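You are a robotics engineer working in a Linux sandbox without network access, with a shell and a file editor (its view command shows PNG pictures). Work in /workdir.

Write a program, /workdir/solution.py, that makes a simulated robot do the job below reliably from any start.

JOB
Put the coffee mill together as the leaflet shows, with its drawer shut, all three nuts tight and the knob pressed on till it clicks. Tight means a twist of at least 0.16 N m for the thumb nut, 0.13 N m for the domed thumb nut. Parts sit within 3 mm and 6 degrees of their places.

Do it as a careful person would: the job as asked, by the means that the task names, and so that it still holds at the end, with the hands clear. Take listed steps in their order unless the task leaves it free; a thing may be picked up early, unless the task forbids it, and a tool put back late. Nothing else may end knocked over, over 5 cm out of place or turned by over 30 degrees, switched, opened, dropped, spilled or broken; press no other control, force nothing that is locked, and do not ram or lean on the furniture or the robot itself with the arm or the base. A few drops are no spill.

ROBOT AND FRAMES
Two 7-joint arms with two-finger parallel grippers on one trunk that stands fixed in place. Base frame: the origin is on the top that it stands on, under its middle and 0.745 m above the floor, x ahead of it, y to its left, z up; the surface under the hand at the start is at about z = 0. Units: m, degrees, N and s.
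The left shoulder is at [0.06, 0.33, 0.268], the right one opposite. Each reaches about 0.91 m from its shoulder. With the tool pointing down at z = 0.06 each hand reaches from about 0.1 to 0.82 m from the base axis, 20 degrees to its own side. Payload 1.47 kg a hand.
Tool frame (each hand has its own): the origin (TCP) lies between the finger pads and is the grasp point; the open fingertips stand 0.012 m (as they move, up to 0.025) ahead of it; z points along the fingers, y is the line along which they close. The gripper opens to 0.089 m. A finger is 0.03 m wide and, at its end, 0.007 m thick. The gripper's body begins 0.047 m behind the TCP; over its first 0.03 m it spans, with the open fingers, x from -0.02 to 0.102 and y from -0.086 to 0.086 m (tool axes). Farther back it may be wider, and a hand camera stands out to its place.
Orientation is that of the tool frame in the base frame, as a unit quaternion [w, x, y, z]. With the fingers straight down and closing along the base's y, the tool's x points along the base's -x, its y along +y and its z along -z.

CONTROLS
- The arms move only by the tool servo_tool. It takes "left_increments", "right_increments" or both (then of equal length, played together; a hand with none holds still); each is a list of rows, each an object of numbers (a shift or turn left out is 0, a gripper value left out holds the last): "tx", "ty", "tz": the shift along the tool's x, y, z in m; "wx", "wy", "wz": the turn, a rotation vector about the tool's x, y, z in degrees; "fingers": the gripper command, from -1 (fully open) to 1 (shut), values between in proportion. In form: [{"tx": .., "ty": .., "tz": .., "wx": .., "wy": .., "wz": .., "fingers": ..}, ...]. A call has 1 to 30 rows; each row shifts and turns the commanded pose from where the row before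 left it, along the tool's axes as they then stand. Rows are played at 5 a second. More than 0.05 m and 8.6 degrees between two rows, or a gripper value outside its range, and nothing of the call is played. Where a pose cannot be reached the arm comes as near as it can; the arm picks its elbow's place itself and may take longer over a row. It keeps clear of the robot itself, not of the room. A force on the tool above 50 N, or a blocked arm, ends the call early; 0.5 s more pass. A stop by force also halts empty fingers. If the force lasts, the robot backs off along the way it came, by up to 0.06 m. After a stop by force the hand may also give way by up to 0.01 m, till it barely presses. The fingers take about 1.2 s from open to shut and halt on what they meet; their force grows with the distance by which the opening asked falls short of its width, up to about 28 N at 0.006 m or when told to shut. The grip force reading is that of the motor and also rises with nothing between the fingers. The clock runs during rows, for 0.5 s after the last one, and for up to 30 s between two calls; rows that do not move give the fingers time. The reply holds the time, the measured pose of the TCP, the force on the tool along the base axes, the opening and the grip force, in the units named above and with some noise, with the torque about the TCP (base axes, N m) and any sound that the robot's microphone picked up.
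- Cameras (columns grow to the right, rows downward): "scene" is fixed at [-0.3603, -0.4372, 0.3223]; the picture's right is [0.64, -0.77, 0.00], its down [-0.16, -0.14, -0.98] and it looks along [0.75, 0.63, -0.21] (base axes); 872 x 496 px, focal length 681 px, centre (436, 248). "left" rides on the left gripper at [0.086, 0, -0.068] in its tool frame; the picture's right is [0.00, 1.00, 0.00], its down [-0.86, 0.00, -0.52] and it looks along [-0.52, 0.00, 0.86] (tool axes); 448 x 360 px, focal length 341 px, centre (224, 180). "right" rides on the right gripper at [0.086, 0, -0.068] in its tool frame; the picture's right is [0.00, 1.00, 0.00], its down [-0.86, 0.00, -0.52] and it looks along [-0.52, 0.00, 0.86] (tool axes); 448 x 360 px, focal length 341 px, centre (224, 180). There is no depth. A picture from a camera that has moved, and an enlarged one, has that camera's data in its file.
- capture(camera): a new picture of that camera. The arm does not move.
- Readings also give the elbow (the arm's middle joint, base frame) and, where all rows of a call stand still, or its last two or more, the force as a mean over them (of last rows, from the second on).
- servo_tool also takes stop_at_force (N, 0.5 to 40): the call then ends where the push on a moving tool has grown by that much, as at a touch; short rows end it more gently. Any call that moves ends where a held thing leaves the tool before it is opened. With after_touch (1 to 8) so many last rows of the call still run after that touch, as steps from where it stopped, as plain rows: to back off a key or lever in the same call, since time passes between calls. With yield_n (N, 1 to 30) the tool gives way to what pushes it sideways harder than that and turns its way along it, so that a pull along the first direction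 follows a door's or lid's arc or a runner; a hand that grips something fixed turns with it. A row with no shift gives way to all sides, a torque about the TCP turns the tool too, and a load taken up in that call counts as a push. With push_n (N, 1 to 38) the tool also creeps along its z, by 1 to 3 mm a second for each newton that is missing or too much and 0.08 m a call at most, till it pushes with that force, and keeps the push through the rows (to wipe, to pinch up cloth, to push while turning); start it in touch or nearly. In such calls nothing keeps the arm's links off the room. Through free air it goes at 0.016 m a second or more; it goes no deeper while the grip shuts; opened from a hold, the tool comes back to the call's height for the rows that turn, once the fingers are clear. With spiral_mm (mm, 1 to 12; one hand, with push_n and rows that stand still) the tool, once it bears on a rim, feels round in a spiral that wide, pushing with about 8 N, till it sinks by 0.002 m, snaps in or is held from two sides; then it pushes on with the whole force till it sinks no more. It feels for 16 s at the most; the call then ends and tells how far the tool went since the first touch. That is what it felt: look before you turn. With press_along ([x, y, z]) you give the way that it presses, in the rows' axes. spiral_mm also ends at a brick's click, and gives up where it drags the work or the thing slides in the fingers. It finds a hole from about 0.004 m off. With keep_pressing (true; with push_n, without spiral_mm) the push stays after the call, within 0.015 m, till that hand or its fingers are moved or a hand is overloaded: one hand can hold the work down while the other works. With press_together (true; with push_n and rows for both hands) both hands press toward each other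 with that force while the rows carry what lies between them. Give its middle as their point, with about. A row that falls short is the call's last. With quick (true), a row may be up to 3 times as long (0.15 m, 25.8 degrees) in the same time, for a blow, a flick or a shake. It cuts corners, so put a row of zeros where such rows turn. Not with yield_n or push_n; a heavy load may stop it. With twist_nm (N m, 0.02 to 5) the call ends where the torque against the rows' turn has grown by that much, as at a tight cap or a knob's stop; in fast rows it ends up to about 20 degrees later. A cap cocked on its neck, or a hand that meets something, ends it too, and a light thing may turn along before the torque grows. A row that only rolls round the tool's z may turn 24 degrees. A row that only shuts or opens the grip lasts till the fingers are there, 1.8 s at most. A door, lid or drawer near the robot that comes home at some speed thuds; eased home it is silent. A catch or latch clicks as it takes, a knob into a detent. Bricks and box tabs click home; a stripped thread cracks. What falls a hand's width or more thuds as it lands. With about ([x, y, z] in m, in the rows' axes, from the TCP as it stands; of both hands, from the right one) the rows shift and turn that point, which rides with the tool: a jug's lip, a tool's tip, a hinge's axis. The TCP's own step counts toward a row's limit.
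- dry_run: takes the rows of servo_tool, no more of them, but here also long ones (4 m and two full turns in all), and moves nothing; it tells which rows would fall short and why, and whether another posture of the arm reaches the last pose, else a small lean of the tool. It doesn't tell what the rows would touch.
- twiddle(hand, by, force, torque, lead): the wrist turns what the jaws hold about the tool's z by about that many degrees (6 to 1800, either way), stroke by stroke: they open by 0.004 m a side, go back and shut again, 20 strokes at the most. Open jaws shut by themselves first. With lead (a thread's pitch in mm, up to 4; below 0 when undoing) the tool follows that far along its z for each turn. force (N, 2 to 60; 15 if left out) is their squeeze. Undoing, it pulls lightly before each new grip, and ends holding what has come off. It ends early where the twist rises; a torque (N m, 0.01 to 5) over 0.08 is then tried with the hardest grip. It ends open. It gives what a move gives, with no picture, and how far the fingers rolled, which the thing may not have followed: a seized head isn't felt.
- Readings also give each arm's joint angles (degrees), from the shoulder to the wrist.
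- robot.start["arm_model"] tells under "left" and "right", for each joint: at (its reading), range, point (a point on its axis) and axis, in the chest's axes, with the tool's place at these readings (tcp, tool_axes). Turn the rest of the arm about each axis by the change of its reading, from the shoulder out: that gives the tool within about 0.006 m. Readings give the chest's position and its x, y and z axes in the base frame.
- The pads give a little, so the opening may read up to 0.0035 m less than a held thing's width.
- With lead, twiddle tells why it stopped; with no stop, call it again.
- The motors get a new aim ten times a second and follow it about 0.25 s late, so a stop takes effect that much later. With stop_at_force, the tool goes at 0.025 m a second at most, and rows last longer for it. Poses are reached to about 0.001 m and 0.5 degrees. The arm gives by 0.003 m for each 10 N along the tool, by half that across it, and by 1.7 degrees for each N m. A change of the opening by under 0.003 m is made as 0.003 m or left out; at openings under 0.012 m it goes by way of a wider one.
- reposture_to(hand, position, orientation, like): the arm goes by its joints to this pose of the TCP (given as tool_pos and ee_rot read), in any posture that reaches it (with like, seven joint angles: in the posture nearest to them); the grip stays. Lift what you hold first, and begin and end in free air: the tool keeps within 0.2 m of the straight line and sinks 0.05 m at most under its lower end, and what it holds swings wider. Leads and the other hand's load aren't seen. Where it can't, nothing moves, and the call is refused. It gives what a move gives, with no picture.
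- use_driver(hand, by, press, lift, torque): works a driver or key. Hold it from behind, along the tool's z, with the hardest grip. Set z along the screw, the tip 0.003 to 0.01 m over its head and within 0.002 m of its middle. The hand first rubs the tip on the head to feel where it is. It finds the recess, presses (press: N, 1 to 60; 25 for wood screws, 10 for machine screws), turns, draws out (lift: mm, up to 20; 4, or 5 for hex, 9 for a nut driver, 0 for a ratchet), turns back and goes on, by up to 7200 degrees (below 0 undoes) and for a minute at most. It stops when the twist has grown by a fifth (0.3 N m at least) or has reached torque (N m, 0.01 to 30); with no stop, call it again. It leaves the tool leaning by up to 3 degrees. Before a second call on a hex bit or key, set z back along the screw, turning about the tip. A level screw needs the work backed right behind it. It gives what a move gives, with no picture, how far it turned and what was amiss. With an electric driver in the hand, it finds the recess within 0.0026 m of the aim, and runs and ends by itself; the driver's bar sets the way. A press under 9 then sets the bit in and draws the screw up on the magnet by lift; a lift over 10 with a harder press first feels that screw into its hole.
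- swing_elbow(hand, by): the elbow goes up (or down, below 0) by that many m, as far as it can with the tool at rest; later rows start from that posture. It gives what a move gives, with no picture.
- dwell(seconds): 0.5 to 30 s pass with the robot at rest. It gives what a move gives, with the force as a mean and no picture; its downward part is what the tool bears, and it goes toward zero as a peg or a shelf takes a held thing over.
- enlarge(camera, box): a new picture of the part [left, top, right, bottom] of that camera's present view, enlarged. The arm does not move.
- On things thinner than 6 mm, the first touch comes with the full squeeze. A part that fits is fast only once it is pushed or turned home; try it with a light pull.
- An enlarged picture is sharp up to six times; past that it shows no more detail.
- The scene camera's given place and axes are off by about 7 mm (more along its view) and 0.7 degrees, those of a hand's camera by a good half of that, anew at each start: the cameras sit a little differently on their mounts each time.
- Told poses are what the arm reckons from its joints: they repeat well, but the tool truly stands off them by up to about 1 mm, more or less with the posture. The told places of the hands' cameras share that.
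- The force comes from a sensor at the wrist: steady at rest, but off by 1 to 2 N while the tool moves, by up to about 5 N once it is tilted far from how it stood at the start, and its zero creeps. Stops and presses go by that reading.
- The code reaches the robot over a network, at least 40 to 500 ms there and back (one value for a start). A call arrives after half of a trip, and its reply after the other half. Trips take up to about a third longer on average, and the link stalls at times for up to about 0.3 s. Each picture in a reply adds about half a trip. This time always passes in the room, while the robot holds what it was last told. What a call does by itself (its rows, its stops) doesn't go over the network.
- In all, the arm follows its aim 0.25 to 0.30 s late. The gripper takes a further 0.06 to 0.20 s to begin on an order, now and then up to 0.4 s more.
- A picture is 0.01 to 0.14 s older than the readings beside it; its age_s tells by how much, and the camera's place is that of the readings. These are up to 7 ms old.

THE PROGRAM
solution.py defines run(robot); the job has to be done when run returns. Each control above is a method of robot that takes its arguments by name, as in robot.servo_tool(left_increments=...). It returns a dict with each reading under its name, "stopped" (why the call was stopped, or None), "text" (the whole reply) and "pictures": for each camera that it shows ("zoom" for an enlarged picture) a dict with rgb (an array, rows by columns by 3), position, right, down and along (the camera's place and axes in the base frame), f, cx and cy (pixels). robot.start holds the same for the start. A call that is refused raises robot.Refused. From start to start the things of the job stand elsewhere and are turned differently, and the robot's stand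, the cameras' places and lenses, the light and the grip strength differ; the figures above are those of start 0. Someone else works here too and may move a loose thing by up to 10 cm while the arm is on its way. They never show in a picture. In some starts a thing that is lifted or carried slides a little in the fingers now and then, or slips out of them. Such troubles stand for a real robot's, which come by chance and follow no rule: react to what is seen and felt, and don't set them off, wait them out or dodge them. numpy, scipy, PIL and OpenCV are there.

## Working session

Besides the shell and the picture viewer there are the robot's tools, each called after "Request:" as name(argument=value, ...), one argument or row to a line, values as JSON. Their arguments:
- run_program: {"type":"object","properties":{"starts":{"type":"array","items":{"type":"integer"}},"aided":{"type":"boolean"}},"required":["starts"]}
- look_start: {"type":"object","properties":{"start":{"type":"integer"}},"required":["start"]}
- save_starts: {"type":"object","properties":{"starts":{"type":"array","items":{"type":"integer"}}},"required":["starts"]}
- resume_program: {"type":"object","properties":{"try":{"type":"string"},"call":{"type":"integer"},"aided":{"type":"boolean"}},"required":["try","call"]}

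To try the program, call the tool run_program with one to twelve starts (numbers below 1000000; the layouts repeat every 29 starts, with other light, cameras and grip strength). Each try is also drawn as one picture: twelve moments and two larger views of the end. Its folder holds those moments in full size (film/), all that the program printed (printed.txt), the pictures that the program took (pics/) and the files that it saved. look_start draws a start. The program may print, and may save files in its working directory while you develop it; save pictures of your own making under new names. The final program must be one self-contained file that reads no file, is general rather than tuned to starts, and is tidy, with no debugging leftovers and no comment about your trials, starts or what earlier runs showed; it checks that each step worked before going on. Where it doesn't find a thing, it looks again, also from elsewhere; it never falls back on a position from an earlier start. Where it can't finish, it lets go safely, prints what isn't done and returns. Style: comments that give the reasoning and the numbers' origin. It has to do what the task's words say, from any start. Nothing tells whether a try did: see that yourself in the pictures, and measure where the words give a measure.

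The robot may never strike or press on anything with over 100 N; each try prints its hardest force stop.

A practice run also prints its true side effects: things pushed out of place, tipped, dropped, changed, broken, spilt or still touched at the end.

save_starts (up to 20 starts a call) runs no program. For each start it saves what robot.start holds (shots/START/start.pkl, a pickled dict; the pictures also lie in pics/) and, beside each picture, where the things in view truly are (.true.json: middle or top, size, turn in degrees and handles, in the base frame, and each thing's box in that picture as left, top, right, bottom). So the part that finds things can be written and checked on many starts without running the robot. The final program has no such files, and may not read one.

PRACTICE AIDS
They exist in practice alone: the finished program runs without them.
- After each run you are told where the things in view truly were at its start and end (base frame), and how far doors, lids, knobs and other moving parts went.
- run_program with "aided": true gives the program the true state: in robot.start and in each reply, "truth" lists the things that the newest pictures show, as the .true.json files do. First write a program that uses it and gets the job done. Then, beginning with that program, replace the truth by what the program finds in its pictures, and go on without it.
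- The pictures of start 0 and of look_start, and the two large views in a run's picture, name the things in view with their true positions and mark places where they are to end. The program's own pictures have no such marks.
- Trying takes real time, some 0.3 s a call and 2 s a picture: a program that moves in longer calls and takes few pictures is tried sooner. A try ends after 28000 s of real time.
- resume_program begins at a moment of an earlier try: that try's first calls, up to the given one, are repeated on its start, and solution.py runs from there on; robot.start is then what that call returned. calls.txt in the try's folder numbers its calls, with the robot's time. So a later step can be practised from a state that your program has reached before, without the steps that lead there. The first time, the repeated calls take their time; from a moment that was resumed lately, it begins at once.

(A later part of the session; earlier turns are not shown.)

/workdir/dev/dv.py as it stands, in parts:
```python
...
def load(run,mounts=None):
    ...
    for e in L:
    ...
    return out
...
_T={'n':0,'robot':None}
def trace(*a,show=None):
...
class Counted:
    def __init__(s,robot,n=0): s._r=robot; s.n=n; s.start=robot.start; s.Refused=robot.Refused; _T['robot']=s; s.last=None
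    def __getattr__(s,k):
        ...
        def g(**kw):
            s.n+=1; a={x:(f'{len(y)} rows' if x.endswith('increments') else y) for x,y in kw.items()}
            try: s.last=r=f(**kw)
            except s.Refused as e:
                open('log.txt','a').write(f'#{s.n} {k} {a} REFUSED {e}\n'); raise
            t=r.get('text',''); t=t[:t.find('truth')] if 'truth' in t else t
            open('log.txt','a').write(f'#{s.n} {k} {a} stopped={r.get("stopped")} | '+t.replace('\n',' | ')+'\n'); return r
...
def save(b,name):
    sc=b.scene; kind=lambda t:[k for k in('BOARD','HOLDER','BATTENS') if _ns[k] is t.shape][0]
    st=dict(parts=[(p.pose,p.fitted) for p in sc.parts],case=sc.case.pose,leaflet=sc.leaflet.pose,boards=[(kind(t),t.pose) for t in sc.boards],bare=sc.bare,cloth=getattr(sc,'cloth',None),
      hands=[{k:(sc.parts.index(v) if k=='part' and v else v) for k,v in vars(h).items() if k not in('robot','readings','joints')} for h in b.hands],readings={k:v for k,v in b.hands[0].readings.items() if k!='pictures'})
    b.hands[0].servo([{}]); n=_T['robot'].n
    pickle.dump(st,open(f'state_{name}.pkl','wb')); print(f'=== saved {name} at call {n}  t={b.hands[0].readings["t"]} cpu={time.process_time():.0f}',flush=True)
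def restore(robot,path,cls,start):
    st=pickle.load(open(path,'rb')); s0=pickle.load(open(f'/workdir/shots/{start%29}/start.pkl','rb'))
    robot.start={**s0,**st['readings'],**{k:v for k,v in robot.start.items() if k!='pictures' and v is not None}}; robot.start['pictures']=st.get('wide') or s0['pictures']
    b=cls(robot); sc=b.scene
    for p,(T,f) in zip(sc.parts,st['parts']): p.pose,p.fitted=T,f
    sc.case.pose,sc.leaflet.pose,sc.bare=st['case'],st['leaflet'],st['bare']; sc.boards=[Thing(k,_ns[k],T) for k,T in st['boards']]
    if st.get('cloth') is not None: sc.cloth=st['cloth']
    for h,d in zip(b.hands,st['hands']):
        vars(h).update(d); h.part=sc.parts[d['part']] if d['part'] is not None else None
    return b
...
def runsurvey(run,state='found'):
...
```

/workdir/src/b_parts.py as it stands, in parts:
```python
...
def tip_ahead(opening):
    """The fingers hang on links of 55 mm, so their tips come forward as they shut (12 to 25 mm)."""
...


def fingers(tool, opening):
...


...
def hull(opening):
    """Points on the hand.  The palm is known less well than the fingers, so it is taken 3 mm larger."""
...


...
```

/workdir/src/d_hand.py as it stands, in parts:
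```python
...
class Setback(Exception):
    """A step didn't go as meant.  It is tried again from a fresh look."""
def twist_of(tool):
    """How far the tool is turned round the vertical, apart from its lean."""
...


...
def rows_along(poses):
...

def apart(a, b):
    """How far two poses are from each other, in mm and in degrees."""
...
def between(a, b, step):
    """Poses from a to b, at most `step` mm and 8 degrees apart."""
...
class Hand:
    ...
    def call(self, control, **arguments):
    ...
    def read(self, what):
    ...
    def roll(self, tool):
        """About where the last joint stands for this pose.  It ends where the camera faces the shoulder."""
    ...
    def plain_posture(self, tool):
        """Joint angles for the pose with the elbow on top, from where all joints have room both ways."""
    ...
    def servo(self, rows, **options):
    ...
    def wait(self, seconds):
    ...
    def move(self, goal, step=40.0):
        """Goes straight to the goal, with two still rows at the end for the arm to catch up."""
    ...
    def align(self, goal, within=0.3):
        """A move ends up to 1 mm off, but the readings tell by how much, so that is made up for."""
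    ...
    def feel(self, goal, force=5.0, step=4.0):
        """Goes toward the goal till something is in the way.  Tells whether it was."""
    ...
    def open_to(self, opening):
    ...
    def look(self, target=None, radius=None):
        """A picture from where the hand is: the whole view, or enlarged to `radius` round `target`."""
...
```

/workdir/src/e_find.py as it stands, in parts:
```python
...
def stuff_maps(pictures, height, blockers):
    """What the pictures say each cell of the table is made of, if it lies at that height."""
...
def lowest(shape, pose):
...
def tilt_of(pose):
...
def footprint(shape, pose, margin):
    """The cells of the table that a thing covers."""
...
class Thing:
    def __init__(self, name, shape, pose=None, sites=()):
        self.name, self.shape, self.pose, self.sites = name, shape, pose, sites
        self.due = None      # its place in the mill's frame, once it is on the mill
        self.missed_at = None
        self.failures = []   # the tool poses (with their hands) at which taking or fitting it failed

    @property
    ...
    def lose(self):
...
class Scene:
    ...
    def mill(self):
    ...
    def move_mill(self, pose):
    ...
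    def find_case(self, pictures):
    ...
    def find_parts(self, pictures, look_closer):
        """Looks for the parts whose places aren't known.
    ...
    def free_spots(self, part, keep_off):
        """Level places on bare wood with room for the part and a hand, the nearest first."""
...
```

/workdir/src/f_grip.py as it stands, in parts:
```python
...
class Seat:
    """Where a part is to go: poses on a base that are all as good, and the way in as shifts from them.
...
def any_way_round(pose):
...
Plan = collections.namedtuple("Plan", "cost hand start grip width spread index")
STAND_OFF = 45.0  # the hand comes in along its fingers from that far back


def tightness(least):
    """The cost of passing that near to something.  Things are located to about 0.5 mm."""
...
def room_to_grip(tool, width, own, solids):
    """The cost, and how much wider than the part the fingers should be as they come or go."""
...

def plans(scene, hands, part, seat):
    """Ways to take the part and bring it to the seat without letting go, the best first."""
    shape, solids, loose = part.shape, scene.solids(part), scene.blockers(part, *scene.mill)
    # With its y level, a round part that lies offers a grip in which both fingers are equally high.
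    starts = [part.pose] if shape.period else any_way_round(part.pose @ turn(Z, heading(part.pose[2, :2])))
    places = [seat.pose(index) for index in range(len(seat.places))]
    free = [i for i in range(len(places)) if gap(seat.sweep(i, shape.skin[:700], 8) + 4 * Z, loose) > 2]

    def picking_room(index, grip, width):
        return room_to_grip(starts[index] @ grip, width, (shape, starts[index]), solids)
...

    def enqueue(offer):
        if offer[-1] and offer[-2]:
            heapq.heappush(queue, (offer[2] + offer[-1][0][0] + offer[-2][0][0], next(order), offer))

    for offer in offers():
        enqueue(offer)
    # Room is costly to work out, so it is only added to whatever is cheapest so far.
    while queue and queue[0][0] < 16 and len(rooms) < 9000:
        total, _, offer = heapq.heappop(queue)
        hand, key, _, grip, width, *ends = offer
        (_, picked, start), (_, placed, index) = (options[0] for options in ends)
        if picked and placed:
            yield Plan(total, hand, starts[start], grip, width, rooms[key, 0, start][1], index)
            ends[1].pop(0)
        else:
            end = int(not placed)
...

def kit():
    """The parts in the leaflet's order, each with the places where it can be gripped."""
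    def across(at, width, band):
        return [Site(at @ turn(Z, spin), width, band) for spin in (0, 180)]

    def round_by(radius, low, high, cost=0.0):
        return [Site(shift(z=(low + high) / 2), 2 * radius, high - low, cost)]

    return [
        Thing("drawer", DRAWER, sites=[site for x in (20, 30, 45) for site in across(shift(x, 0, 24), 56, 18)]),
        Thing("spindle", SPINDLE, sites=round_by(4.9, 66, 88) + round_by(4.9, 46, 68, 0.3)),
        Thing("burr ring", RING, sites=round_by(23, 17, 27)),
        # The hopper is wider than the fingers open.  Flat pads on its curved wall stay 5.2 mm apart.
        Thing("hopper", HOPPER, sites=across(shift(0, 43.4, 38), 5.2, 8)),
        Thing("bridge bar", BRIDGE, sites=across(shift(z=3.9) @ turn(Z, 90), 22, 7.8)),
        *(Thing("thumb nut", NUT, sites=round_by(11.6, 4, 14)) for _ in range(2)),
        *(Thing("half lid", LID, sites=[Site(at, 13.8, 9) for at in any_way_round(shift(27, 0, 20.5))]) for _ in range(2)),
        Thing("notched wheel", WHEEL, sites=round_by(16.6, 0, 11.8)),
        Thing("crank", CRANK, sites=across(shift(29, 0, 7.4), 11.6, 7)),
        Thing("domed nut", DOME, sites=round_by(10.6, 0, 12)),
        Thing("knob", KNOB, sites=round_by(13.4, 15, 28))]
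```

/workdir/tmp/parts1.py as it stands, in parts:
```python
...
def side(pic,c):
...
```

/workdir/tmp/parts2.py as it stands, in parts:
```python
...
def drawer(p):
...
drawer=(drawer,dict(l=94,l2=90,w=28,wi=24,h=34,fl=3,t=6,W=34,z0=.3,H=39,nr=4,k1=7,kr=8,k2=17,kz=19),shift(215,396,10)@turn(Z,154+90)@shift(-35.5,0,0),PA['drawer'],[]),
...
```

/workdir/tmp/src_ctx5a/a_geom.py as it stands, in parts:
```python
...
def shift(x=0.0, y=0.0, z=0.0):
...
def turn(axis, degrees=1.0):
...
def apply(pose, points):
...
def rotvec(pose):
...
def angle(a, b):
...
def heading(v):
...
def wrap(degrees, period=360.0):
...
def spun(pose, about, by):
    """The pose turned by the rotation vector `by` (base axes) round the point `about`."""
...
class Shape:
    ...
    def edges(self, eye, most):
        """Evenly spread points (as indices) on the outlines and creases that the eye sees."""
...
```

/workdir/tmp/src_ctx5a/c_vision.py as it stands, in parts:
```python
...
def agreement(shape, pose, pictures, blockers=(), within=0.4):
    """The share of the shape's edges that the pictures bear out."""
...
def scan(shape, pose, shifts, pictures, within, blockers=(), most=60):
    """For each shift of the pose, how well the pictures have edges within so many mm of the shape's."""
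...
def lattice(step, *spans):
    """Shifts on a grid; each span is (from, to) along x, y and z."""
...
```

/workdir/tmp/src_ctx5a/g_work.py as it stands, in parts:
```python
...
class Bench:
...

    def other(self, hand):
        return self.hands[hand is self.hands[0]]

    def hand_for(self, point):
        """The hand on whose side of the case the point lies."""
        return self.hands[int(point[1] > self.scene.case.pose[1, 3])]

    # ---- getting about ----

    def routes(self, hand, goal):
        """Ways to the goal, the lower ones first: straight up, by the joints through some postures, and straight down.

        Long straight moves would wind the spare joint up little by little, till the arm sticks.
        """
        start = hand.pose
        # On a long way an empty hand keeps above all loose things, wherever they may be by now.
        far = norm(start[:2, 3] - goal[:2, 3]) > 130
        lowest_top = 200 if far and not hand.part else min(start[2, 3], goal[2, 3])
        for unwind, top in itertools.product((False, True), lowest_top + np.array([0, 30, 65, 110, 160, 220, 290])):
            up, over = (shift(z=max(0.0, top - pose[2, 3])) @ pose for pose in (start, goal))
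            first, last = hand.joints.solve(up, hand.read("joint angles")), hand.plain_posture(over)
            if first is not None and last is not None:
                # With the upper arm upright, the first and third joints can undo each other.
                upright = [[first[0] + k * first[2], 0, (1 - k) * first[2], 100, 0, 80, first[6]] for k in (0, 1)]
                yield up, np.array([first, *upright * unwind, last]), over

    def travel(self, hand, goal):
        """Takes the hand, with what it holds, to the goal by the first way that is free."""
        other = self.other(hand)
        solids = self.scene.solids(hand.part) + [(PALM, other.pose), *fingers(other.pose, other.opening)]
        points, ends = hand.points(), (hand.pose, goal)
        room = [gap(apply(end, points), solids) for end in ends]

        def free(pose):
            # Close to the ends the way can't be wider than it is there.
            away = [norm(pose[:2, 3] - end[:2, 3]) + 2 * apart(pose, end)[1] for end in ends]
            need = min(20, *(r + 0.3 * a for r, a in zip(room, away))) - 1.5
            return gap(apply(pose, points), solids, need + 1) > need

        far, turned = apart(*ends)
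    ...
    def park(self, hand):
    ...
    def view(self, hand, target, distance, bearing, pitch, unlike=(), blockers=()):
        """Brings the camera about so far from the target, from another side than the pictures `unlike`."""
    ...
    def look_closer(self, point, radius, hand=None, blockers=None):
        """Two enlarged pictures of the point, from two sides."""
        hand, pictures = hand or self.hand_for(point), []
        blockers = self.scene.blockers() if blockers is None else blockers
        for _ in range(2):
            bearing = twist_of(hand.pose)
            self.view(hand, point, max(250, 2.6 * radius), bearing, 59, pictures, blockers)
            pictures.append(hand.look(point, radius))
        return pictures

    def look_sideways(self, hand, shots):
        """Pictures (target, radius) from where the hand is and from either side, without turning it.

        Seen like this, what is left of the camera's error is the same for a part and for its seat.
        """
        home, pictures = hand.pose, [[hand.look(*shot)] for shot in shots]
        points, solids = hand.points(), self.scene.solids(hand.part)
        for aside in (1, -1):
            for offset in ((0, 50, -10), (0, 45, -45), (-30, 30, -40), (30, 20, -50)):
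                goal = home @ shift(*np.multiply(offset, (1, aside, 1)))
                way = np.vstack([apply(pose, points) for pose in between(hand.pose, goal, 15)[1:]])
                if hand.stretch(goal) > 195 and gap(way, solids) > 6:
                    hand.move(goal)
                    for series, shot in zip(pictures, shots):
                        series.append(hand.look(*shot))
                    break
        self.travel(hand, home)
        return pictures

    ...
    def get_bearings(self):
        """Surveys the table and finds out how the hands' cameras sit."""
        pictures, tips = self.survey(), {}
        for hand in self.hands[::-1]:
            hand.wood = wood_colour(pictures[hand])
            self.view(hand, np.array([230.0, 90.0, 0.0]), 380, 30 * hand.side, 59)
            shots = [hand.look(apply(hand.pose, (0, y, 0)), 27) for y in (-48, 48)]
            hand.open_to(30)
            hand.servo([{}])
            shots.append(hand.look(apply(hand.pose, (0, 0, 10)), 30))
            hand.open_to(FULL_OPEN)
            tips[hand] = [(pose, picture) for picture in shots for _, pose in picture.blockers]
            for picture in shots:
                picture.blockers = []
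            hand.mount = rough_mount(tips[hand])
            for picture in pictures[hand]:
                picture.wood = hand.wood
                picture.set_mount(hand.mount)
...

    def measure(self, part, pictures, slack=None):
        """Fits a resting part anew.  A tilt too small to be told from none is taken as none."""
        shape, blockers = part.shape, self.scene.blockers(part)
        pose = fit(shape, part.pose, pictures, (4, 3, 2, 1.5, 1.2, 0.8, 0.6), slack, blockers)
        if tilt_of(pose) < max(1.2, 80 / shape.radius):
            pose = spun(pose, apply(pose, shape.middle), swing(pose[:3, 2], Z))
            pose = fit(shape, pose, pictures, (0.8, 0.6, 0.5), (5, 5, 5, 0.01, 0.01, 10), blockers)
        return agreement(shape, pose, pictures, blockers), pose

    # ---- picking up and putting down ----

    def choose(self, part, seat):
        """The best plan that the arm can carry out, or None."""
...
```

```bash
cd /workdir && python3 - <<'E'
s=open('src/f_grip.py').read()
s=s.replace('''def plans(scene, hands, part, seat):
    """Ways to take the part and bring it to the seat without letting go, the best first."""''','''def best_plan(scene, hands, part, seat, most=16.0):
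    """The best way to take the part and bring it to the seat without letting go, if one costs under `most`."""''')
a=s.index("    while queue and queue[0][0] < 16"); b=s.index("def kit(")
s=s[:a]+'''    while queue and queue[0][0] < most and len(rooms) < 9000:
        total, _, offer = heapq.heappop(queue)
        hand, key, _, grip, width, *ends = offer
        (_, picked, start), (_, placed, index) = (options[0] for options in ends)
        if picked and placed:
            return Plan(total, hand, starts[start], grip, width, rooms[key, 0, start][1], index)
        end = int(not placed)
        strain, _, index = ends[end].pop(0)
        if (key, end, index) not in rooms:
            rooms[key, end, index] = (picking_room, placing_room)[end](index, grip, width)
        room = rooms[key, end, index][0]
        poses = (places[index], seat.pose(index, seat.way[0])) if end else (starts[index],)
        if room < np.inf and all(hand.plain_posture(pose @ grip) is not None for pose in poses):
            bisect.insort(ends[end], (strain + room, True, index))
        enqueue(offer)
    return None


'''+s[b:]
open('src/f_grip.py','w').write(s)

s=open('src/g_work.py').read()
s=s.replace('''        # On a long way an empty hand keeps above all loose things, wherever they may be by now.
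        far = norm(start[:2, 3] - goal[:2, 3]) > 130
        lowest_top = 200 if far and not hand.part else min(start[2, 3], goal[2, 3])
''','''        lowest_top = min(start[2, 3], goal[2, 3])
        if norm(start[:2, 3] - goal[:2, 3]) > 130:
            # On a long way a load keeps above the cloths, and an empty hand above all that may have been moved.
            lowest_top = max(lowest_top, 120) if hand.part else 200
''')
s=s.replace('''        other = self.other(hand)
        solids = self.scene.solids(hand.part) + [(PALM, other.pose), *fingers(other.pose, other.opening)]
        points, ends = hand.points(), (hand.pose, goal)
''','''        points, solids, ends = hand.points(), self.round_about(hand), (hand.pose, goal)
''')
s=s.replace('''    # ---- getting about ----
''','''    def round_about(self, hand, *but):
        return self.scene.solids(hand.part, *but) + self.other(hand).solids()

    # ---- getting about ----
''')
s=s.replace("points, solids = hand.points(), self.scene.solids(hand.part)\n","points, solids = hand.points(), self.round_about(hand)\n")
s=s.replace("            hand.servo([{}])\n","            hand.wait(0.2)\n")
s=s.replace('''    def measure(self, part, pictures, slack=None):''','''    def look_for(self, thing, point):
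        """Finds a part, or the case, that isn't where it was: first round that point, then all over the table."""
        scene = self.scene
        hand = next((hand for hand in self.hands if hand.part), self.hand_for(point))
        for survey in (None, (340, 75, (230, 450)), (400, 62, (190, 490))):
            pictures = [] if not survey else sum(self.survey(*survey).values(), [])
            for _ in range(0 if survey else 3):
                self.view(hand, point * [1, 1, 0], 400, twist_of(hand.pose), 72, pictures)
                pictures.append(hand.look())
            if thing is scene.case and scene.find_case(pictures):
                return
            scene.find_parts(pictures, self.look_closer)
            if thing is not scene.case and thing.pose is not None:
                return
        raise Setback(f"the {thing.name} is nowhere to be seen")

    def measure(self, part, pictures, slack=None):''')
a=s.index("    # ---- picking up and putting down ----")
s=s[:a]+'''    def measure_case(self, pictures, *but):
        """Fits the case anew, and with it all that is on it.  Tells whether it is still about where it was."""
        scene = self.scene
        blockers = scene.blockers(scene.case, *but)
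        pose = fit(CASE, scene.case.pose, pictures, (6, 4, 3, 2, 1.2, 0.8, 0.6), (5, 5, 2, 0.1, 0.1, 3), blockers)
        sure = agreement(CASE, pose, pictures, blockers)
        trace("case", round(sure, 2), (pose - scene.case.pose)[:3, 3], rotvec(pose @ inv(scene.case.pose))[2], show=(pictures, [(CASE, pose)]))
        if sure > 0.45:
            scene.move_mill(pose)
        return sure > 0.45

    def look_at_mill(self, hand, focus, radius):
        """Measures the case from where the hand is, and gives enlarged pictures of the focus."""
        top = apply(self.scene.case.pose, CASE_TOP * Z)
        wide, close = self.look_sideways(hand, [(top, 110), (focus, radius)])
        if not self.measure_case(wide, hand.part) and not self.measure_case(self.look_closer(top, 110, hand, []), hand.part):
            self.look_for(self.scene.case, top)
            raise Setback("the case has moved")
        return close

    # ---- picking up ----

    def pick(self, part, plan):
        hand, shape, part.pose = plan.hand, part.shape, plan.start
        trace("plan", part.name, plan.hand.name, round(plan.cost, 1), "tilt", round(angle((part.pose @ plan.grip)[:3, 2], -Z)), "grip", plan.grip[:3, 3], plan.spread)
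        part.failures.append((hand, part.pose @ plan.grip))
        self.park(self.other(hand))
        self.travel(hand, part.pose @ plan.grip @ shift(z=-STAND_OFF))
        hand.open_to(plan.width + plan.spread)
        pictures, = self.look_sideways(hand, [(part.middle, shape.radius + 8)])
        sure, pose = self.measure(part, pictures)
        trace("before pick", round(sure, 2), apply(pose, shape.middle) - part.middle, round(tilt_of(pose), 1), show=(pictures, [(shape, pose)]))
        tool = pose @ plan.grip
        far, turned = apart(tool, part.pose @ plan.grip)
        part.pose = pose
        if sure < 0.45:
            part.lose()
        if sure < 0.45 or far > 6 or turned > 10:
            raise Setback(f"the {part.name} isn't where it was")
        hand.move(tool @ shift(z=-STAND_OFF), step=15.0)
        blocked = hand.feel(tool, 6.0, 5.0)
        if not blocked or apart(hand.pose, tool)[0] < 2:
            hand.align(hand.pose @ shift(z=-0.7) if blocked else tool)
            hand.open_to(0)
            hand.wait(0.2)
        trace("gripped", blocked, hand.opening, plan.width, hand.read("wrist_force"))
        # The pads give by up to 3.5 mm.
        if not max(plan.width - 4.5, 0.4) < hand.opening < plan.width + 2.5:
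            hand.open_to(plan.width + plan.spread)
            hand.move(hand.pose @ shift(z=-STAND_OFF), step=15.0)
            raise Setback(f"the grip on the {part.name} failed")
        # The shutting fingers draw the part to their middle.
        hand.hold = shift(y=-(inv(hand.pose) @ tool)[1, 3]) @ inv(hand.pose) @ pose
        hand.part, hand.gripped = part, hand.opening
        hand.last_seen = self.see_in_hand(hand, hand.hold)
        part.failures.pop()
        hand.move(shift(z=20) @ hand.pose, step=8.0)

    def see_in_hand(self, hand, near, search=False):
        """The belief in the held part's pose as the hand's camera shows it, and that pose in the tool frame."""
        shape, tool = hand.part.shape, hand.pose
        starts = [tool @ near]
        picture = hand.look(apply(starts[0], shape.middle), shape.radius + 8)
        picture.blockers = fingers(tool, hand.opening)
        if search:
            # Between flat pads a part can only slide in their plane, and swing round the line across them.
            shifts = lattice(1.5, (-12, 12), (0, 0), (-9, 15)) @ tool[:3, :3].T
            swung = [spun(starts[0], apply(tool, 18 * Z), by * tool[:3, 1]) for by in range(-42, 43, 6)]
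            merits = [scan(shape, pose, shifts, [picture], 1.2) for pose in swung]
            starts += [shift(shifts[merits[i].argmax()]) @ swung[i] for i in np.argsort(-np.max(merits, 1))[:4]]
        slack = (2, 0.5, 2, 3, 6, 3)
        poses = [fit(shape, pose, [picture], (2.5, 1.5, 1, 0.6, 0.4, 0.3), slack, (), tool[:3, :3]) for pose in starts]
        sure, pose = max(((agreement(shape, pose, [picture]), pose) for pose in poses), key=lambda f: f[0])
        change = inv(tool) @ pose @ inv(near)
        trace("in hand", round(sure, 2), apply(change, apply(near, shape.middle)) - apply(near, shape.middle), rotvec(change), show=([picture], [(shape, pose)]))
        return sure, inv(tool) @ pose

    def has_slid(self, hand):
        """Tells whether the held part has slid in the fingers, and allows for it."""
        sure_before, before = hand.last_seen
        sure, seen = self.see_in_hand(hand, before)
        if sure < 0.85 * sure_before:
            sure, seen = self.see_in_hand(hand, before, search=True)
        centre = shift(hand.part.shape.middle)
        far, turned = apart(seen @ centre, before @ centre)
        # One picture places a part to about 0.6 mm and 0.7 degrees.
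        if far < 1.2 and turned < 2 or sure < 0.6 * sure_before:
            return False
        hand.hold, hand.last_seen = seen @ inv(before) @ hand.hold, (sure, seen)
        hand.part.pose = hand.pose @ hand.hold
        return True

    # ---- putting down ----

    def hover(self, hand, seat, index):
        """Brings the held part to the start of the seat's way, and measures both."""
        def go():
            self.travel(hand, seat.pose(index, seat.way[0]) @ inv(hand.hold))

        go()
        if self.has_slid(hand):
            go()
        base = seat.base
        if base in self.scene.mill:
            close = self.look_at_mill(hand, seat.pose(index)[:3, 3], hand.part.shape.radius + 12)
            # The crank is the only base that can turn by itself.
            slack = (1, 1, 1, 0.01, 0.01, 2 if base.shape is CRANK else 0.01)
            pose = fit(base.shape, base.pose, close, (2.5, 1.5, 1, 0.6, 0.4), slack, self.scene.blockers(base, hand.part))
            trace("base", round(agreement(base.shape, pose, close, self.scene.blockers(base, hand.part)), 2), (pose - base.pose)[:3, 3], show=(close, [(base.shape, pose)]))
            if base is self.scene.case:
                self.scene.move_mill(pose)
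            base.pose = pose
            self.has_slid(hand)

    def lower(self, hand, seat, index):
        """Lowers the held part on to its seat by feel."""
        def tool(step=np.eye(4)):
            return seat.pose(index, step) @ inv(hand.hold)

        def short():
            return (hand.pose - tool())[2, 3]

        hand.align(tool(seat.way[0]))
        if not hand.feel(tool(seat.way[-1]), 4.0, 5.0):
            self.has_slid(hand)
            hand.align(tool(seat.way[-1]))
            met = hand.feel(shift(z=-3) @ tool(), 5.0)
            trace("fed", met, (hand.pose - tool())[:3, 3])
            if short() > SEATED:
                self.has_slid(hand)
            if short() > SEATED and seat.base in self.scene.mill:
                # It bears on a rim or has stuck, so it feels round for the hole.
                reply = hand.servo([{}] * 10, push_n=8.0, spiral_mm=3.0, press_along=(-hand.pose[2, :3]).tolist())
                trace("spiral", reply["stopped"], (hand.pose - tool())[:3, 3], hand.read("wrist_force"))
                hand.move(shift(z=1.0) @ hand.pose)
        if short() > SEATED + 1 and seat.base in self.scene.mill:
            hand.part.failures.append((hand, tool()))
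            hand.move(shift(z=(tool(seat.way[0]) - hand.pose)[2, 3]) @ hand.pose, 8.0)
            raise Setback(f"the {hand.part.name} doesn't go on")

    def let_go(self, hand):
        part, tool = hand.part, hand.pose
        _, spread = room_to_grip(tool, hand.gripped, (part.shape, part.pose), self.scene.solids(part))
        hand.part = None
        hand.open_to(hand.gripped + (spread or 7))
        hand.move(tool @ shift(z=-STAND_OFF), step=12.0)

    def resting_plan(self, part, keep_off):
        """A seat on the table and a plan for it: upright if that can be done, or else on its side."""
        table, spots_free = Thing("table", None, np.eye(4)), self.scene.free_spots(part, keep_off)
        sideways = [turn(axis, 90) for axis in ((Y, -Y, X, -X) if part.shape.period else (Y,))]
        for attitudes in ([np.eye(4)], sideways):
            resting = [shift(z=-lowest(part.shape, pose)) @ pose for pose in attitudes]
            places = [shift(spot) @ spin @ shift(-apply(pose, part.shape.middle) * [1, 1, 0]) @ pose
                      for spot in spots_free for spin in any_way_round(np.eye(4)) for pose in resting]
            seat = Seat(table, places, [(0, 0, 35), (0, 0, 6)])
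            plan = best_plan(self.scene, self.hands, part, seat)
            if plan:
                return seat, plan
        return None, None
'''
open('src/g_work.py','w').write(s)
s=open('src/f_grip.py').read()
s=s.replace('''STAND_OFF = 45.0  # the hand comes in along its fingers from that far back
''','''STAND_OFF = 45.0  # the hand comes in along its fingers from that far back
SEATED = 1.8      # a part that stops within that of its place has got there
''')
open('src/f_grip.py','w').write(s)
E
cat > src/h_job.py <<'E'
# ---------------------------------------------------------------------------------------------
# The job.
# ---------------------------------------------------------------------------------------------
CRANK_HEADING = -90.0  # in the mill's frame: along the bridge, to the right as seen from the drawer
TRIES = 12             # for each part; setting it down to take it anew counts as one


class Job(Bench):
    def __init__(self, robot):
        super().__init__(robot)
        self.drawer, self.spindle, *_, self.crank, self.dome, self.knob = self.scene.parts
        self.finishes = {DRAWER: self.shut_drawer, NUT: self.tighten_nut, DOME: self.tighten_dome, KNOB: self.press_knob}

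    def seat_for(self, part):
        """The heights follow from the parts' sizes.  Each way begins clear above all that the part goes over."""
        case, shape = self.scene.case, part.shape
        taken = [other.due for other in self.scene.mill[1:] if other.shape is shape]

        def lowered(base, places, high, low, rest=0.0):
            return Seat(base, places, [(0, 0, high), (0, 0, low)], rest)

        if shape is DRAWER:
            # It is let go while the fingers on its sides are still clear of the case.
            return Seat(case, [shift(-CASE_HALF - 48.5, 0, PLINTH_TOP)], [(-53, 0, 20), (-53, 0, 1.2), (0, 0, 1.2)])
        if shape is SPINDLE:
            return lowered(case, any_way_round(shift(z=52.6)), 45, 17)
        if shape is RING:
            return lowered(case, any_way_round(shift(z=66.3)), 108, 28)
        if shape is HOPPER:
            return lowered(case, any_way_round(shift(z=CASE_TOP)), 95, 18)
        if shape is BRIDGE:
            return lowered(case, [shift(z=122) @ turn(Z, spin) for spin in (0, 180)], 55, 23)
        if shape is NUT:
            posts = [y for y in (-POST_Y, POST_Y) if not any(y * due[1, 3] > 0 for due in taken)]
            return lowered(case, [place for y in posts for place in any_way_round(shift(0, y, 130))], 38, 10, 6.0)
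        if shape is LID:
            # It has 1 mm of play toward the bridge and 2.5 mm toward the hopper's rim.
            sides = [spin for spin in (0, 180) if not any(turn(Z, spin)[0, 0] * due[0, 0] > 0 for due in taken)]
            return lowered(case, [turn(Z, spin) @ shift(0.6, 0, 114.8) for spin in sides], 45, 19)
        if shape is WHEEL:
            return lowered(self.spindle, any_way_round(shift(z=77.4)), 50, 38)
        if shape is CRANK:
            return lowered(self.spindle, [shift(z=89.6) @ turn(Z, spin) for spin in (0, 90, 180, 270)], 38, 26)
        if shape is DOME:
            return lowered(self.spindle, any_way_round(shift(z=100.6)), 28, 10, 5.0)
        return lowered(self.crank, any_way_round(shift(CRANK_ARM, 0, 11)), 33, 13, 3.0)

    # ---- bringing a part to its seat ----

    def keep_off(self):
        """Nothing is set down where the drawer has yet to pass."""
        if self.drawer.due is not None:
            return []
        seat = self.seat_for(self.drawer)
        return [(DRAWER, seat.pose(0, step)) for step in seat.way]

    def carry(self, part, seat, plan):
        hand = plan.hand
        if not hand.part:
            self.pick(part, plan)
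        try:
            self.hover(hand, seat, plan.index)
        except Setback:
            part.failures.append((hand, seat.pose(plan.index) @ plan.grip))
            raise
        (self.slide_in if len(seat.way) > 2 else self.lower)(hand, seat, plan.index)
        self.let_go(hand)
        part.failures = []

    def bring(self, part):
        """Puts the part on the mill, or else does what makes that possible next time."""
        if part is self.crank and not any(hand.part for hand in self.hands):
            self.measure_square()
        seat = self.seat_for(part)
        # An awkward grip, or one that has failed twice, is worse than setting the part down to take it anew.
        plan = len(part.failures) < 2 and best_plan(self.scene, self.hands, part, seat, 6.0)
        if not plan and not part.shifted:
            aside, moving = self.resting_plan(part, self.keep_off())
            if moving and self.is_clear(part, seat):
                trace("setting down", aside.pose(moving.index)[:3, 3], tilt_of(aside.pose(moving.index)))
                self.carry(part, aside, moving)
                part.shifted = tilt_of(part.pose) < 20
                return
        plan = plan or best_plan(self.scene, self.hands, part, seat)
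        if not plan:
            return self.make_room(part, seat)
        trace("to seat", part.name, round(plan.cost, 1), "tilt", round(angle((seat.pose(plan.index) @ plan.grip)[:3, 2], -Z)))
        part.shifted = False
        self.carry(part, seat, plan)
        part.due = inv(self.scene.case.pose) @ seat.base.pose @ seat.places[plan.index]

    def in_the_way(self, part, seat):
        sweep = seat.sweep(0, part.shape.skin[:700], 8) + 50 * Z
        loose = [other for other in self.scene.parts if other.pose is not None and other.due is None and other is not part]
        return [other for other in loose if gap(sweep, [(other.shape, shift(z=50) @ other.pose)]) < 18]

    def is_clear(self, part, seat):
        return not self.in_the_way(part, seat)

    def make_room(self, part, seat):
        """Sets aside what lies in the way to the seat, or else the part's nearest neighbour."""
        loose = [other for other in self.scene.parts if other.pose is not None and other.due is None and other is not part]
        near = sorted((o for o in loose if norm(o.middle - part.middle) < 130), key=lambda o: norm(o.middle - part.middle))
        held = [hand.part for hand in self.hands if hand.part]
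        for other in held or self.in_the_way(part, seat) + near:
            aside, moving = self.resting_plan(other, self.keep_off() + [(part.shape, part.pose)] * (other is not part))
            if moving:
                trace("making room", other.name, aside.pose(moving.index)[:3, 3])
                return self.carry(other, aside, moving)
        part.lose()
        raise Setback(f"no way was found to handle the {part.name}")

    def slide_in(self, hand, seat, index):
        """The drawer has 1.5 mm of headroom, so its height is found by setting its end on the plinth."""
        before, inward = seat.pose(index, seat.way[1]) @ inv(hand.hold), seat.base.pose[:3, 0]
        hand.align(shift(z=5) @ before)
        hand.feel(shift(z=-5) @ before, 2.5, 1.0)
        trace("plinth", (hand.pose - before)[:3, 3], hand.read("wrist_force"))
        start = shift(z=hand.pose[2, 3] + 1.0 - before[2, 3]) @ before
        end = shift(-seat.way[1][0, 3] * inward) @ start
        hand.align(start)
        hand.feel(end, 4.0)
        trace("slid", (hand.pose - end)[:3, 3], hand.read("wrist_force"))
        if (end - hand.pose)[:3, 3] @ inward > 8:
            hand.part.failures.append((hand, end))
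            hand.move(start, 5.0)
            raise Setback("the drawer doesn't go in")
        hand.feel(shift(z=-4) @ hand.pose, 2.5, 1.0)

    def measure_square(self):
        """Finds out how the square on the spindle is turned."""
        spindle, blockers = self.spindle, self.scene.blockers(self.spindle)
        pictures = self.look_closer(apply(spindle.pose, SQUARE.middle), 14, blockers=blockers)
        poses = [fit(SQUARE, spindle.pose @ turn(Z, spin), pictures, (2, 1.2, 0.8, 0.5, 0.3, 0.2), (2, 2, 2, 0.1, 0.1, 20), blockers)
                 for spin in range(0, 90, 10)]
        spindle.pose = max(poses, key=lambda pose: agreement(SQUARE, pose, pictures, blockers, 0.2))
        trace("square", [(round(heading(p[:, 0]) % 90), round(agreement(SQUARE, p, pictures, blockers, 0.2), 2)) for p in poses], show=(pictures, [(SQUARE, spindle.pose)]))

    # ---- work with an empty hand ----

    def best_way(self, ways, opening, touched, hands=None, also=()):
        """Of several ways (lists of tool poses) for an empty hand the best, as its cost, the hand and the way."""
        solids, points = self.scene.solids(*touched) + list(also), hull(round(opening))
        options = [(max(map(hand.strain, way)), hand, way) for way in ways for hand in hands or self.hands]
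        best = (np.inf, None, None)
        for cost, hand, way in sorted(options, key=lambda option: option[0]):
            if cost < best[0]:
                sweep = np.vstack([apply(p, points) for a, b in zip(way, way[1:]) for p in between(a, b, 10)])
                cost += tightness(gap(sweep, solids, 5))
                if cost < best[0] and all(hand.plain_posture(pose) is not None for pose in way):
                    best = cost, hand, way
        return best

    def begin(self, ways, opening, touched, hands=None):
        """Brings a hand to the start of the best of the ways."""
        _, hand, way = self.best_way(ways, opening, touched, hands)
        if not hand:
            raise Setback(f"no hand can get at the {touched[0].name}")
        if not hands:
            self.park(self.other(hand))
        hand.open_to(opening)
        self.travel(hand, way[0])
        return hand, way

    def shut_drawer(self, drawer):
        """Pushes on the drawer's knob with the edge of the shut fingers."""
        case = self.scene.case
        drawer.due = shift(-CASE_HALF, 0, PLINTH_TOP)
        out, inward = -CASE_HALF - (inv(case.pose) @ drawer.pose)[0, 3], case.pose[:3, 0]
        knob = case.pose @ drawer.due @ shift(-23.8, 0, 21.4)
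        ways = []
        for lean, spin in itertools.product((0, -15, -30), (0, 180)):
            tool = knob @ turn(Y, lean) @ shift(-16) @ turn(Z, spin) @ DOWN @ shift(z=(-3 if lean else 8) - tip_ahead(0))
            ways.append([shift(along * inward) @ tool for along in (-out - 10, 2.0)])
        hand, (_, end) = self.begin(ways, 0, [drawer])
        hand.feel(end, 10.0)
        trace("pushed", hand.name, hand.pose[:3, 3] - end[:3, 3], hand.read("wrist_force"))
        drawer.pose = shift(min(0.0, (hand.pose - end)[:3, 3] @ inward + 2.0) * inward) @ case.pose @ drawer.due
        hand.move(shift(-8 * inward) @ hand.pose, step=8.0)
        hand.move(shift(-10 * inward + 70 * Z) @ hand.pose)
        hand.open_to(FULL_OPEN)
        return None

    def turning_ways(self, nut):
        """The fingers come down to the foot of the knurl, and turn by up to 120 degrees either way."""
        site = nut.sites[0]
        grip = shift(nut.pose[:3, 3]) @ site.pose @ shift(z=site.band / 2 + (1.0 if nut.shape is NUT else -1.5) - tip_ahead(site.width))
        return [[tool @ shift(z=-STAND_OFF), tool, tool @ turn(Z, 120), tool, tool @ turn(Z, -120)] for tool in any_way_round(grip)]

    def tighten(self, nut, pitch, torque, hands=None):
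        width = nut.sites[0].width
        hand, way = self.begin(self.turning_ways(nut), width + 13, [nut], hands)
        pictures, = self.look_sideways(hand, [(nut.middle, 22)])
        sure, pose = self.measure(nut, pictures, (3, 3, 3, 4, 4, 0.01))
        trace("before turning", round(sure, 2), (inv(self.scene.case.pose @ nut.due) @ pose)[:3, 3], round(tilt_of(pose), 1), show=(pictures, [(nut.shape, pose)]))
        tool = shift(apply(pose, nut.shape.middle) - nut.middle) @ way[1]
        nut.pose = pose
        hand.move(tool @ shift(z=-STAND_OFF), step=15.0)
        hand.feel(tool, 5.0, 5.0)
        hand.align(tool)
        to_go = (pose - self.scene.case.pose @ nut.due)[2, 3]
        turns = to_go / pitch + 2.5
        tight = False
        while turns > 0 and not tight:
            by = min(turns, 2)
            reply = hand.call("twiddle", hand=hand.name, by=max(6.0, 360.0 * by), lead=pitch, torque=torque)
            turns -= by
            tight = bool(reply["stopped"])
            trace("twiddle", reply["stopped"], (hand.pose - tool)[:3, 3], round(hand.roll(hand.pose)), hand.opening, hand.read("wrist_force"), [l for l in reply["text"].split("truth")[0].split("\n") if not l.startswith(("left", "right", "chest"))], truth_of(nut.name))
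        nut.pose = shift(z=(hand.pose - tool)[2, 3]) @ nut.pose
        hand.move(hand.pose @ shift(z=-STAND_OFF), step=12.0)
        if not tight:
            raise Setback(f"the {nut.name} didn't get tight")
        return hand

    def tighten_nut(self, nut):
        return self.tighten(nut, 1.0, 0.22)

    def crank_turned(self, to):
        """The crank's pose if it is turned to that heading in the mill's frame."""
        now = heading((inv(self.scene.case.pose) @ self.crank.pose)[:, 0])
        return self.crank.pose @ turn(Z, to - now)

    def point_crank(self, to):
        """Turns the crank with the fingers loosely astride its arm."""
        crank = self.crank
        by = rotvec(inv(crank.pose) @ self.crank_turned(to))[2]
        if abs(by) < 1.2:
            return
        ways = []
        for spin, total in itertools.product((0, 180), (by, by - np.copysign(360, by))):
            # The fingers have 1.2 mm of play each side, which is 1.2 degrees at their outer edges.
            arc = np.linspace(0, total + np.copysign(1.2, total), int(abs(total) / 8) + 2)
            fork = shift(41, 0, 4.2) @ turn(Z, spin) @ DOWN @ shift(z=-tip_ahead(14))
            ways.append([crank.pose @ fork @ shift(z=-STAND_OFF), *(crank.pose @ turn(Z, t) @ fork for t in arc)])
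        hand, way = self.begin(ways, 20, [crank, self.knob])
        hand.feel(way[1], 5.0, 5.0)
        hand.open_to(14)
        reply = hand.servo(rows_along([hand.pose, *way[1:]]) + [{}, {}], stop_at_force=8.0)
        trace("crank turned", by, reply["stopped"], truth_of("crank"))
        turned = hand.pose @ inv(way[-1]) @ self.crank_turned(to)
        if self.knob.due is not None:
            self.knob.pose = turned @ inv(crank.pose) @ self.knob.pose
        crank.pose = turned
        hand.open_to(20)
        hand.move(hand.pose @ shift(z=-STAND_OFF), step=12.0)
        self.inspect(crank, hand)

    def holding_ways(self, crank_pose):
        """The fingers come in along the crank and stand astride its end, low enough for the other hand to turn."""
        tools = [crank_pose @ shift(CRANK_ARM, 0, 7) @ turn(Y, lean) @ DOWN @ shift(z=9 - tip_ahead(20)) for lean in (65, 78)]
        return [[tool @ shift(z=-30), tool] for tool in tools]

    def tighten_dome(self, dome):
        """The spindle would turn along with the nut, so the other hand stops the crank."""
        options = []
        ways = self.turning_ways(dome)
        swept = [(PALM, way[1]) for way in ways[::2]]
        now = heading((inv(self.scene.case.pose) @ self.crank.pose)[:, 0])
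        for hand in self.hands:
            turning = self.best_way(ways, 34, [dome], [self.other(hand)])[0]
            for to in (now, *(CRANK_HEADING + np.arange(0, 360, 30))):
                pose = self.crank_turned(to)
                if hand.side * pose[1, 0] > 0.2 and turning < np.inf:
                    cost = self.best_way(self.holding_ways(pose), 20, [self.crank], [hand], swept)[0]
                    options.append((turning + cost + 0.5 * (to != now) + abs(wrap(to - CRANK_HEADING)) / 90, to, hand))
        cost, to, holder = min(options, key=lambda option: option[0], default=(np.inf, 0, None))
        trace("holding", [(round(c, 1), round(t), h.name) for c, t, h in options])
        if cost == np.inf:
            raise Setback("no hand can hold the crank")
        self.point_crank(to)
        self.park(self.other(holder))
        _, (start, end) = self.begin(self.holding_ways(self.crank.pose), 26, [self.crank], [holder])
        holder.align(start)
        holder.feel(end, 5.0, 5.0)
        holder.open_to(18.5)
        try:
            return self.tighten(dome, 0.8, 0.19, [self.other(holder)])
        finally:
            holder.open_to(26)
            holder.move(holder.pose @ shift(z=-50), step=12.0)
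            self.park(holder)

    def press_knob(self, knob):
        """Presses with the shut fingers, harder and harder, till it clicks."""
        top = shift(knob.pose[:3, 3]) @ shift(z=KNOB.high[2]) @ DOWN @ shift(z=PAD_END - tip_ahead(0))
        hand, (_, end) = self.begin([[tool @ shift(z=-15), tool @ shift(z=4)] for tool in any_way_round(top)], 0, [knob])
        hand.feel(end, 3.0, 2.0)
        trace("on knob", (hand.pose - top)[:3, 3], truth_of("knob"))
        for force in (12.0, 22.0, 30.0, 38.0):
            reply = hand.servo([{}] * 10, push_n=force)
            trace("pressed", force, reply["stopped"], (hand.pose - top)[:3, 3], hand.read("wrist_force"), [l for l in reply["text"].split("truth")[0].split("\n") if not l.startswith(("left", "right", "chest"))], truth_of("knob"))
            clicked = "click" in reply["text"]
            if clicked:
                break
        hand.move(end @ shift(z=-STAND_OFF), step=8.0)
        hand.open_to(FULL_OPEN)
        knob.pose = self.crank.pose @ shift(CRANK_ARM, 0, 11)
        if not clicked:
            raise Setback("the knob didn't click")
        return hand

    # ---- checking ----

    def misfit(self, part):
        """How far the part is from its place: the shift of its middle in the mill's frame, and the angle."""
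        pose, due, middle = inv(self.scene.case.pose) @ part.pose, part.due, part.shape.middle
        if part in (self.crank, self.knob):
            due = turn(Z, heading(apply(pose, middle)) - heading(apply(due, middle))) @ due
        return apply(pose, middle) - apply(due, middle), apart(pose, due)[1] if part.shape.period else tilt_of(pose)

    def inspect(self, part, hand=None):
        """Makes sure by pictures that the part sits in its place.  Before it is taken off, a second look is taken."""
        radius = part.shape.radius + 10
        for near in ([True] if hand else []) + [False]:
            if near:
                pictures = self.look_at_mill(hand, part.middle, radius)
            else:
                point = apply(part.pose, (-10, 0, 25)) if part is self.drawer else part.middle
                both = self.look_closer(point, (radius, 130), hand, self.scene.blockers(part))
                self.measure_case(both[1::2])
                pictures = both[::2]
            sure, part.pose = self.measure(part, pictures, (3, 3, 3, 4, 4, 4))
            off, turned = self.misfit(part)
            trace("inspect", part.name, round(sure, 2), off, round(turned, 1), truth_of(part.name), show=(pictures, [(part.shape, part.pose)]))
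            if sure > 0.4 and norm(off) < 2.5 and turned < 4.5:
                return
        if sure <= 0.4:
            part.lose()
        elif part.shape not in self.finishes or norm(off[1:] if part is self.drawer else off[:2]) > 3:
            part.due = None
        raise Setback(f"the {part.name} doesn't sit right")

    def fit_part(self, part):
        for _ in range(TRIES):
            try:
                if part.pose is None:
                    self.look_for(part, self.scene.case.middle if part.missed_at is None else part.missed_at)
                if part.due is None:
                    self.bring(part)
                if part.due is not None:
                    hand = min(self.hands, key=lambda hand: norm(hand.pose[:3, 3] - part.middle))
                    self.inspect(part, self.finishes[part.shape](part) if part.shape in self.finishes else hand)
                    if part is self.dome or part is self.knob:
                        self.point_crank(CRANK_HEADING)
                    return True
            except Setback as setback:
                print(f"{setback}: trying again")
        return False
E
python3 - <<'E'
s=open('/workdir/src/g_work.py').read()
s=s.replace('''        """Two enlarged pictures of the point, from two sides."""
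        hand, pictures = hand or self.hand_for(point), []
''','''        """Enlarged pictures of the point from two sides, one from each for every radius given."""
        hand, pictures, radii = hand or self.hand_for(point), [], np.atleast_1d(radius)
''').replace('''max(250, 2.6 * radius), bearing, 59, pictures, blockers)
            pictures.append(hand.look(point, radius))''','''max(250, 2.6 * radii[0]), bearing, 59, pictures[:1], blockers)
            pictures += [hand.look(point, r) for r in radii]''')
open('/workdir/src/g_work.py','w').write(s)
s=open('/workdir/src/e_find.py').read()
s=s.replace("""        self.missed_at = None
""","""        self.missed_at = None
        self.shifted = False  # whether it has just been set down upright in the open
""")
open('/workdir/src/e_find.py','w').write(s)
s=open('/workdir/dev/dv.py').read()
s=s.replace("(p.pose,p.fitted) for p","(p.pose,p.due) for p").replace("p.pose,p.fitted=T,f","p.pose,p.due=T,(None if f is False else f)")
s+='''
def truth_of(name):
    rb=_T['robot']; out=[]
    for t in (getattr(rb,'truth',None) or {}).values():
        if name.split()[-1] in t['name'] or 'case' in t['name']: out.append((t['name'].split()[-1],[round(1000*x) for x in t['centre']],t.get('yaw',t.get('turn'))))
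    return out
'''
s=s.replace("            t=r.get('text','')","            if r.get('truth'): s.truth={i:x for i,x in enumerate(r['truth'])}\n            t=r.get('text','')").replace("s.last=None","s.last=s.truth=None")
open('/workdir/dev/dv.py','w').write(s)
E
cd /workdir; python3 -c "
import json,glob
print(json.load(open(glob.glob('shots/7/pics/*left.true.json')[0]))['things'][0])"
cat > tmp/bare.py <<'E'
import sys; sys.path.insert(0,'/workdir/dev')
from dv import *
P,st=runsurvey('019_start7','foundb')
class R:
    start={}; Refused=Exception
b=restore(R,'runs/019_start7/state_foundb.pkl',Job,7); sc=b.scene
sc.bare=cv2.blur(stuff_maps(P,5,sc.blockers(*sc.parts))[...,0],(3,3))>0.4
for p in sc.parts: sc.bare|=footprint(p.shape,p.pose,10)
st['bare']=sc.bare; pickle.dump(st,open('runs/019_start7/state_foundb.pkl','wb'))
im=cv2.cvtColor(np.uint8(sc.bare*200),cv2.COLOR_GRAY2BGR)
for s in sc.blockers(): im[footprint(*s,2)]=(255,0,0)
for p in sc.parts:
    t=time.time(); S=sc.free_spots(p,b.keep_off()); print(p.name,[s.tolist() for s in S],round(time.time()-t,2))
    for s in S: im[int((s[0]-60)/4),int((s[1]+540)/4)]=(0,0,255)
cv2.imwrite('tmp/m.png',cv2.resize(im[::-1,::-1],None,fx=3,fy=3,interpolation=0))
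E
python3 tmp/bare.py
```

```text
{'name': 'mill case', 'centre': [0.34, 0.09, 0.071], 'size': [0.148, 0.164, 0.142], 'yaw': -90.0, 'tilt': 0, 'foot_top_z': [0.0, 0.142], 'box': [92, 0, 241, 116]}
drawer [[188.0, 544.0, 0.0], [568.0, -276.0, 0.0]] 0.02
spindle [[224.0, 536.0, 0.0], [568.0, -276.0, 0.0], [280.0, -360.0, 0.0]] 0.02
burr ring [[268.0, 512.0, 0.0], [156.0, 496.0, 0.0], [296.0, 272.0, 10.0]] 0.02
hopper [[192.0, 544.0, 0.0], [568.0, -276.0, 0.0]] 0.02
bridge bar [[196.0, 544.0, 0.0], [568.0, -276.0, 0.0]] 0.02
thumb nut [[136.0, -144.0, 0.0], [272.0, -112.0, 10.0], [288.0, -344.0, 0.0]] 0.02
thumb nut [[272.0, -112.0, 10.0], [128.0, -156.0, 0.0], [572.0, -228.0, 0.0]] 0.02
half lid [[568.0, -276.0, 0.0], [252.0, 528.0, 0.0], [124.0, -164.0, 0.0]] 0.02
half lid [[568.0, -276.0, 0.0], [556.0, -124.0, 0.0], [252.0, 528.0, 0.0]] 0.02
notched wheel [[276.0, -88.0, 10.0], [124.0, -164.0, 0.0], [572.0, -244.0, 0.0]] 0.02
crank [[288.0, -132.0, 10.0], [568.0, -276.0, 0.0], [124.0, -164.0, 0.0]] 0.02
domed nut [[552.0, -216.0, 0.0], [272.0, -112.0, 10.0], [576.0, -324.0, 0.0]] 0.02
knob [[276.0, -324.0, 0.0], [124.0, -164.0, 0.0], [272.0, -112.0, 10.0]] 0.02
```

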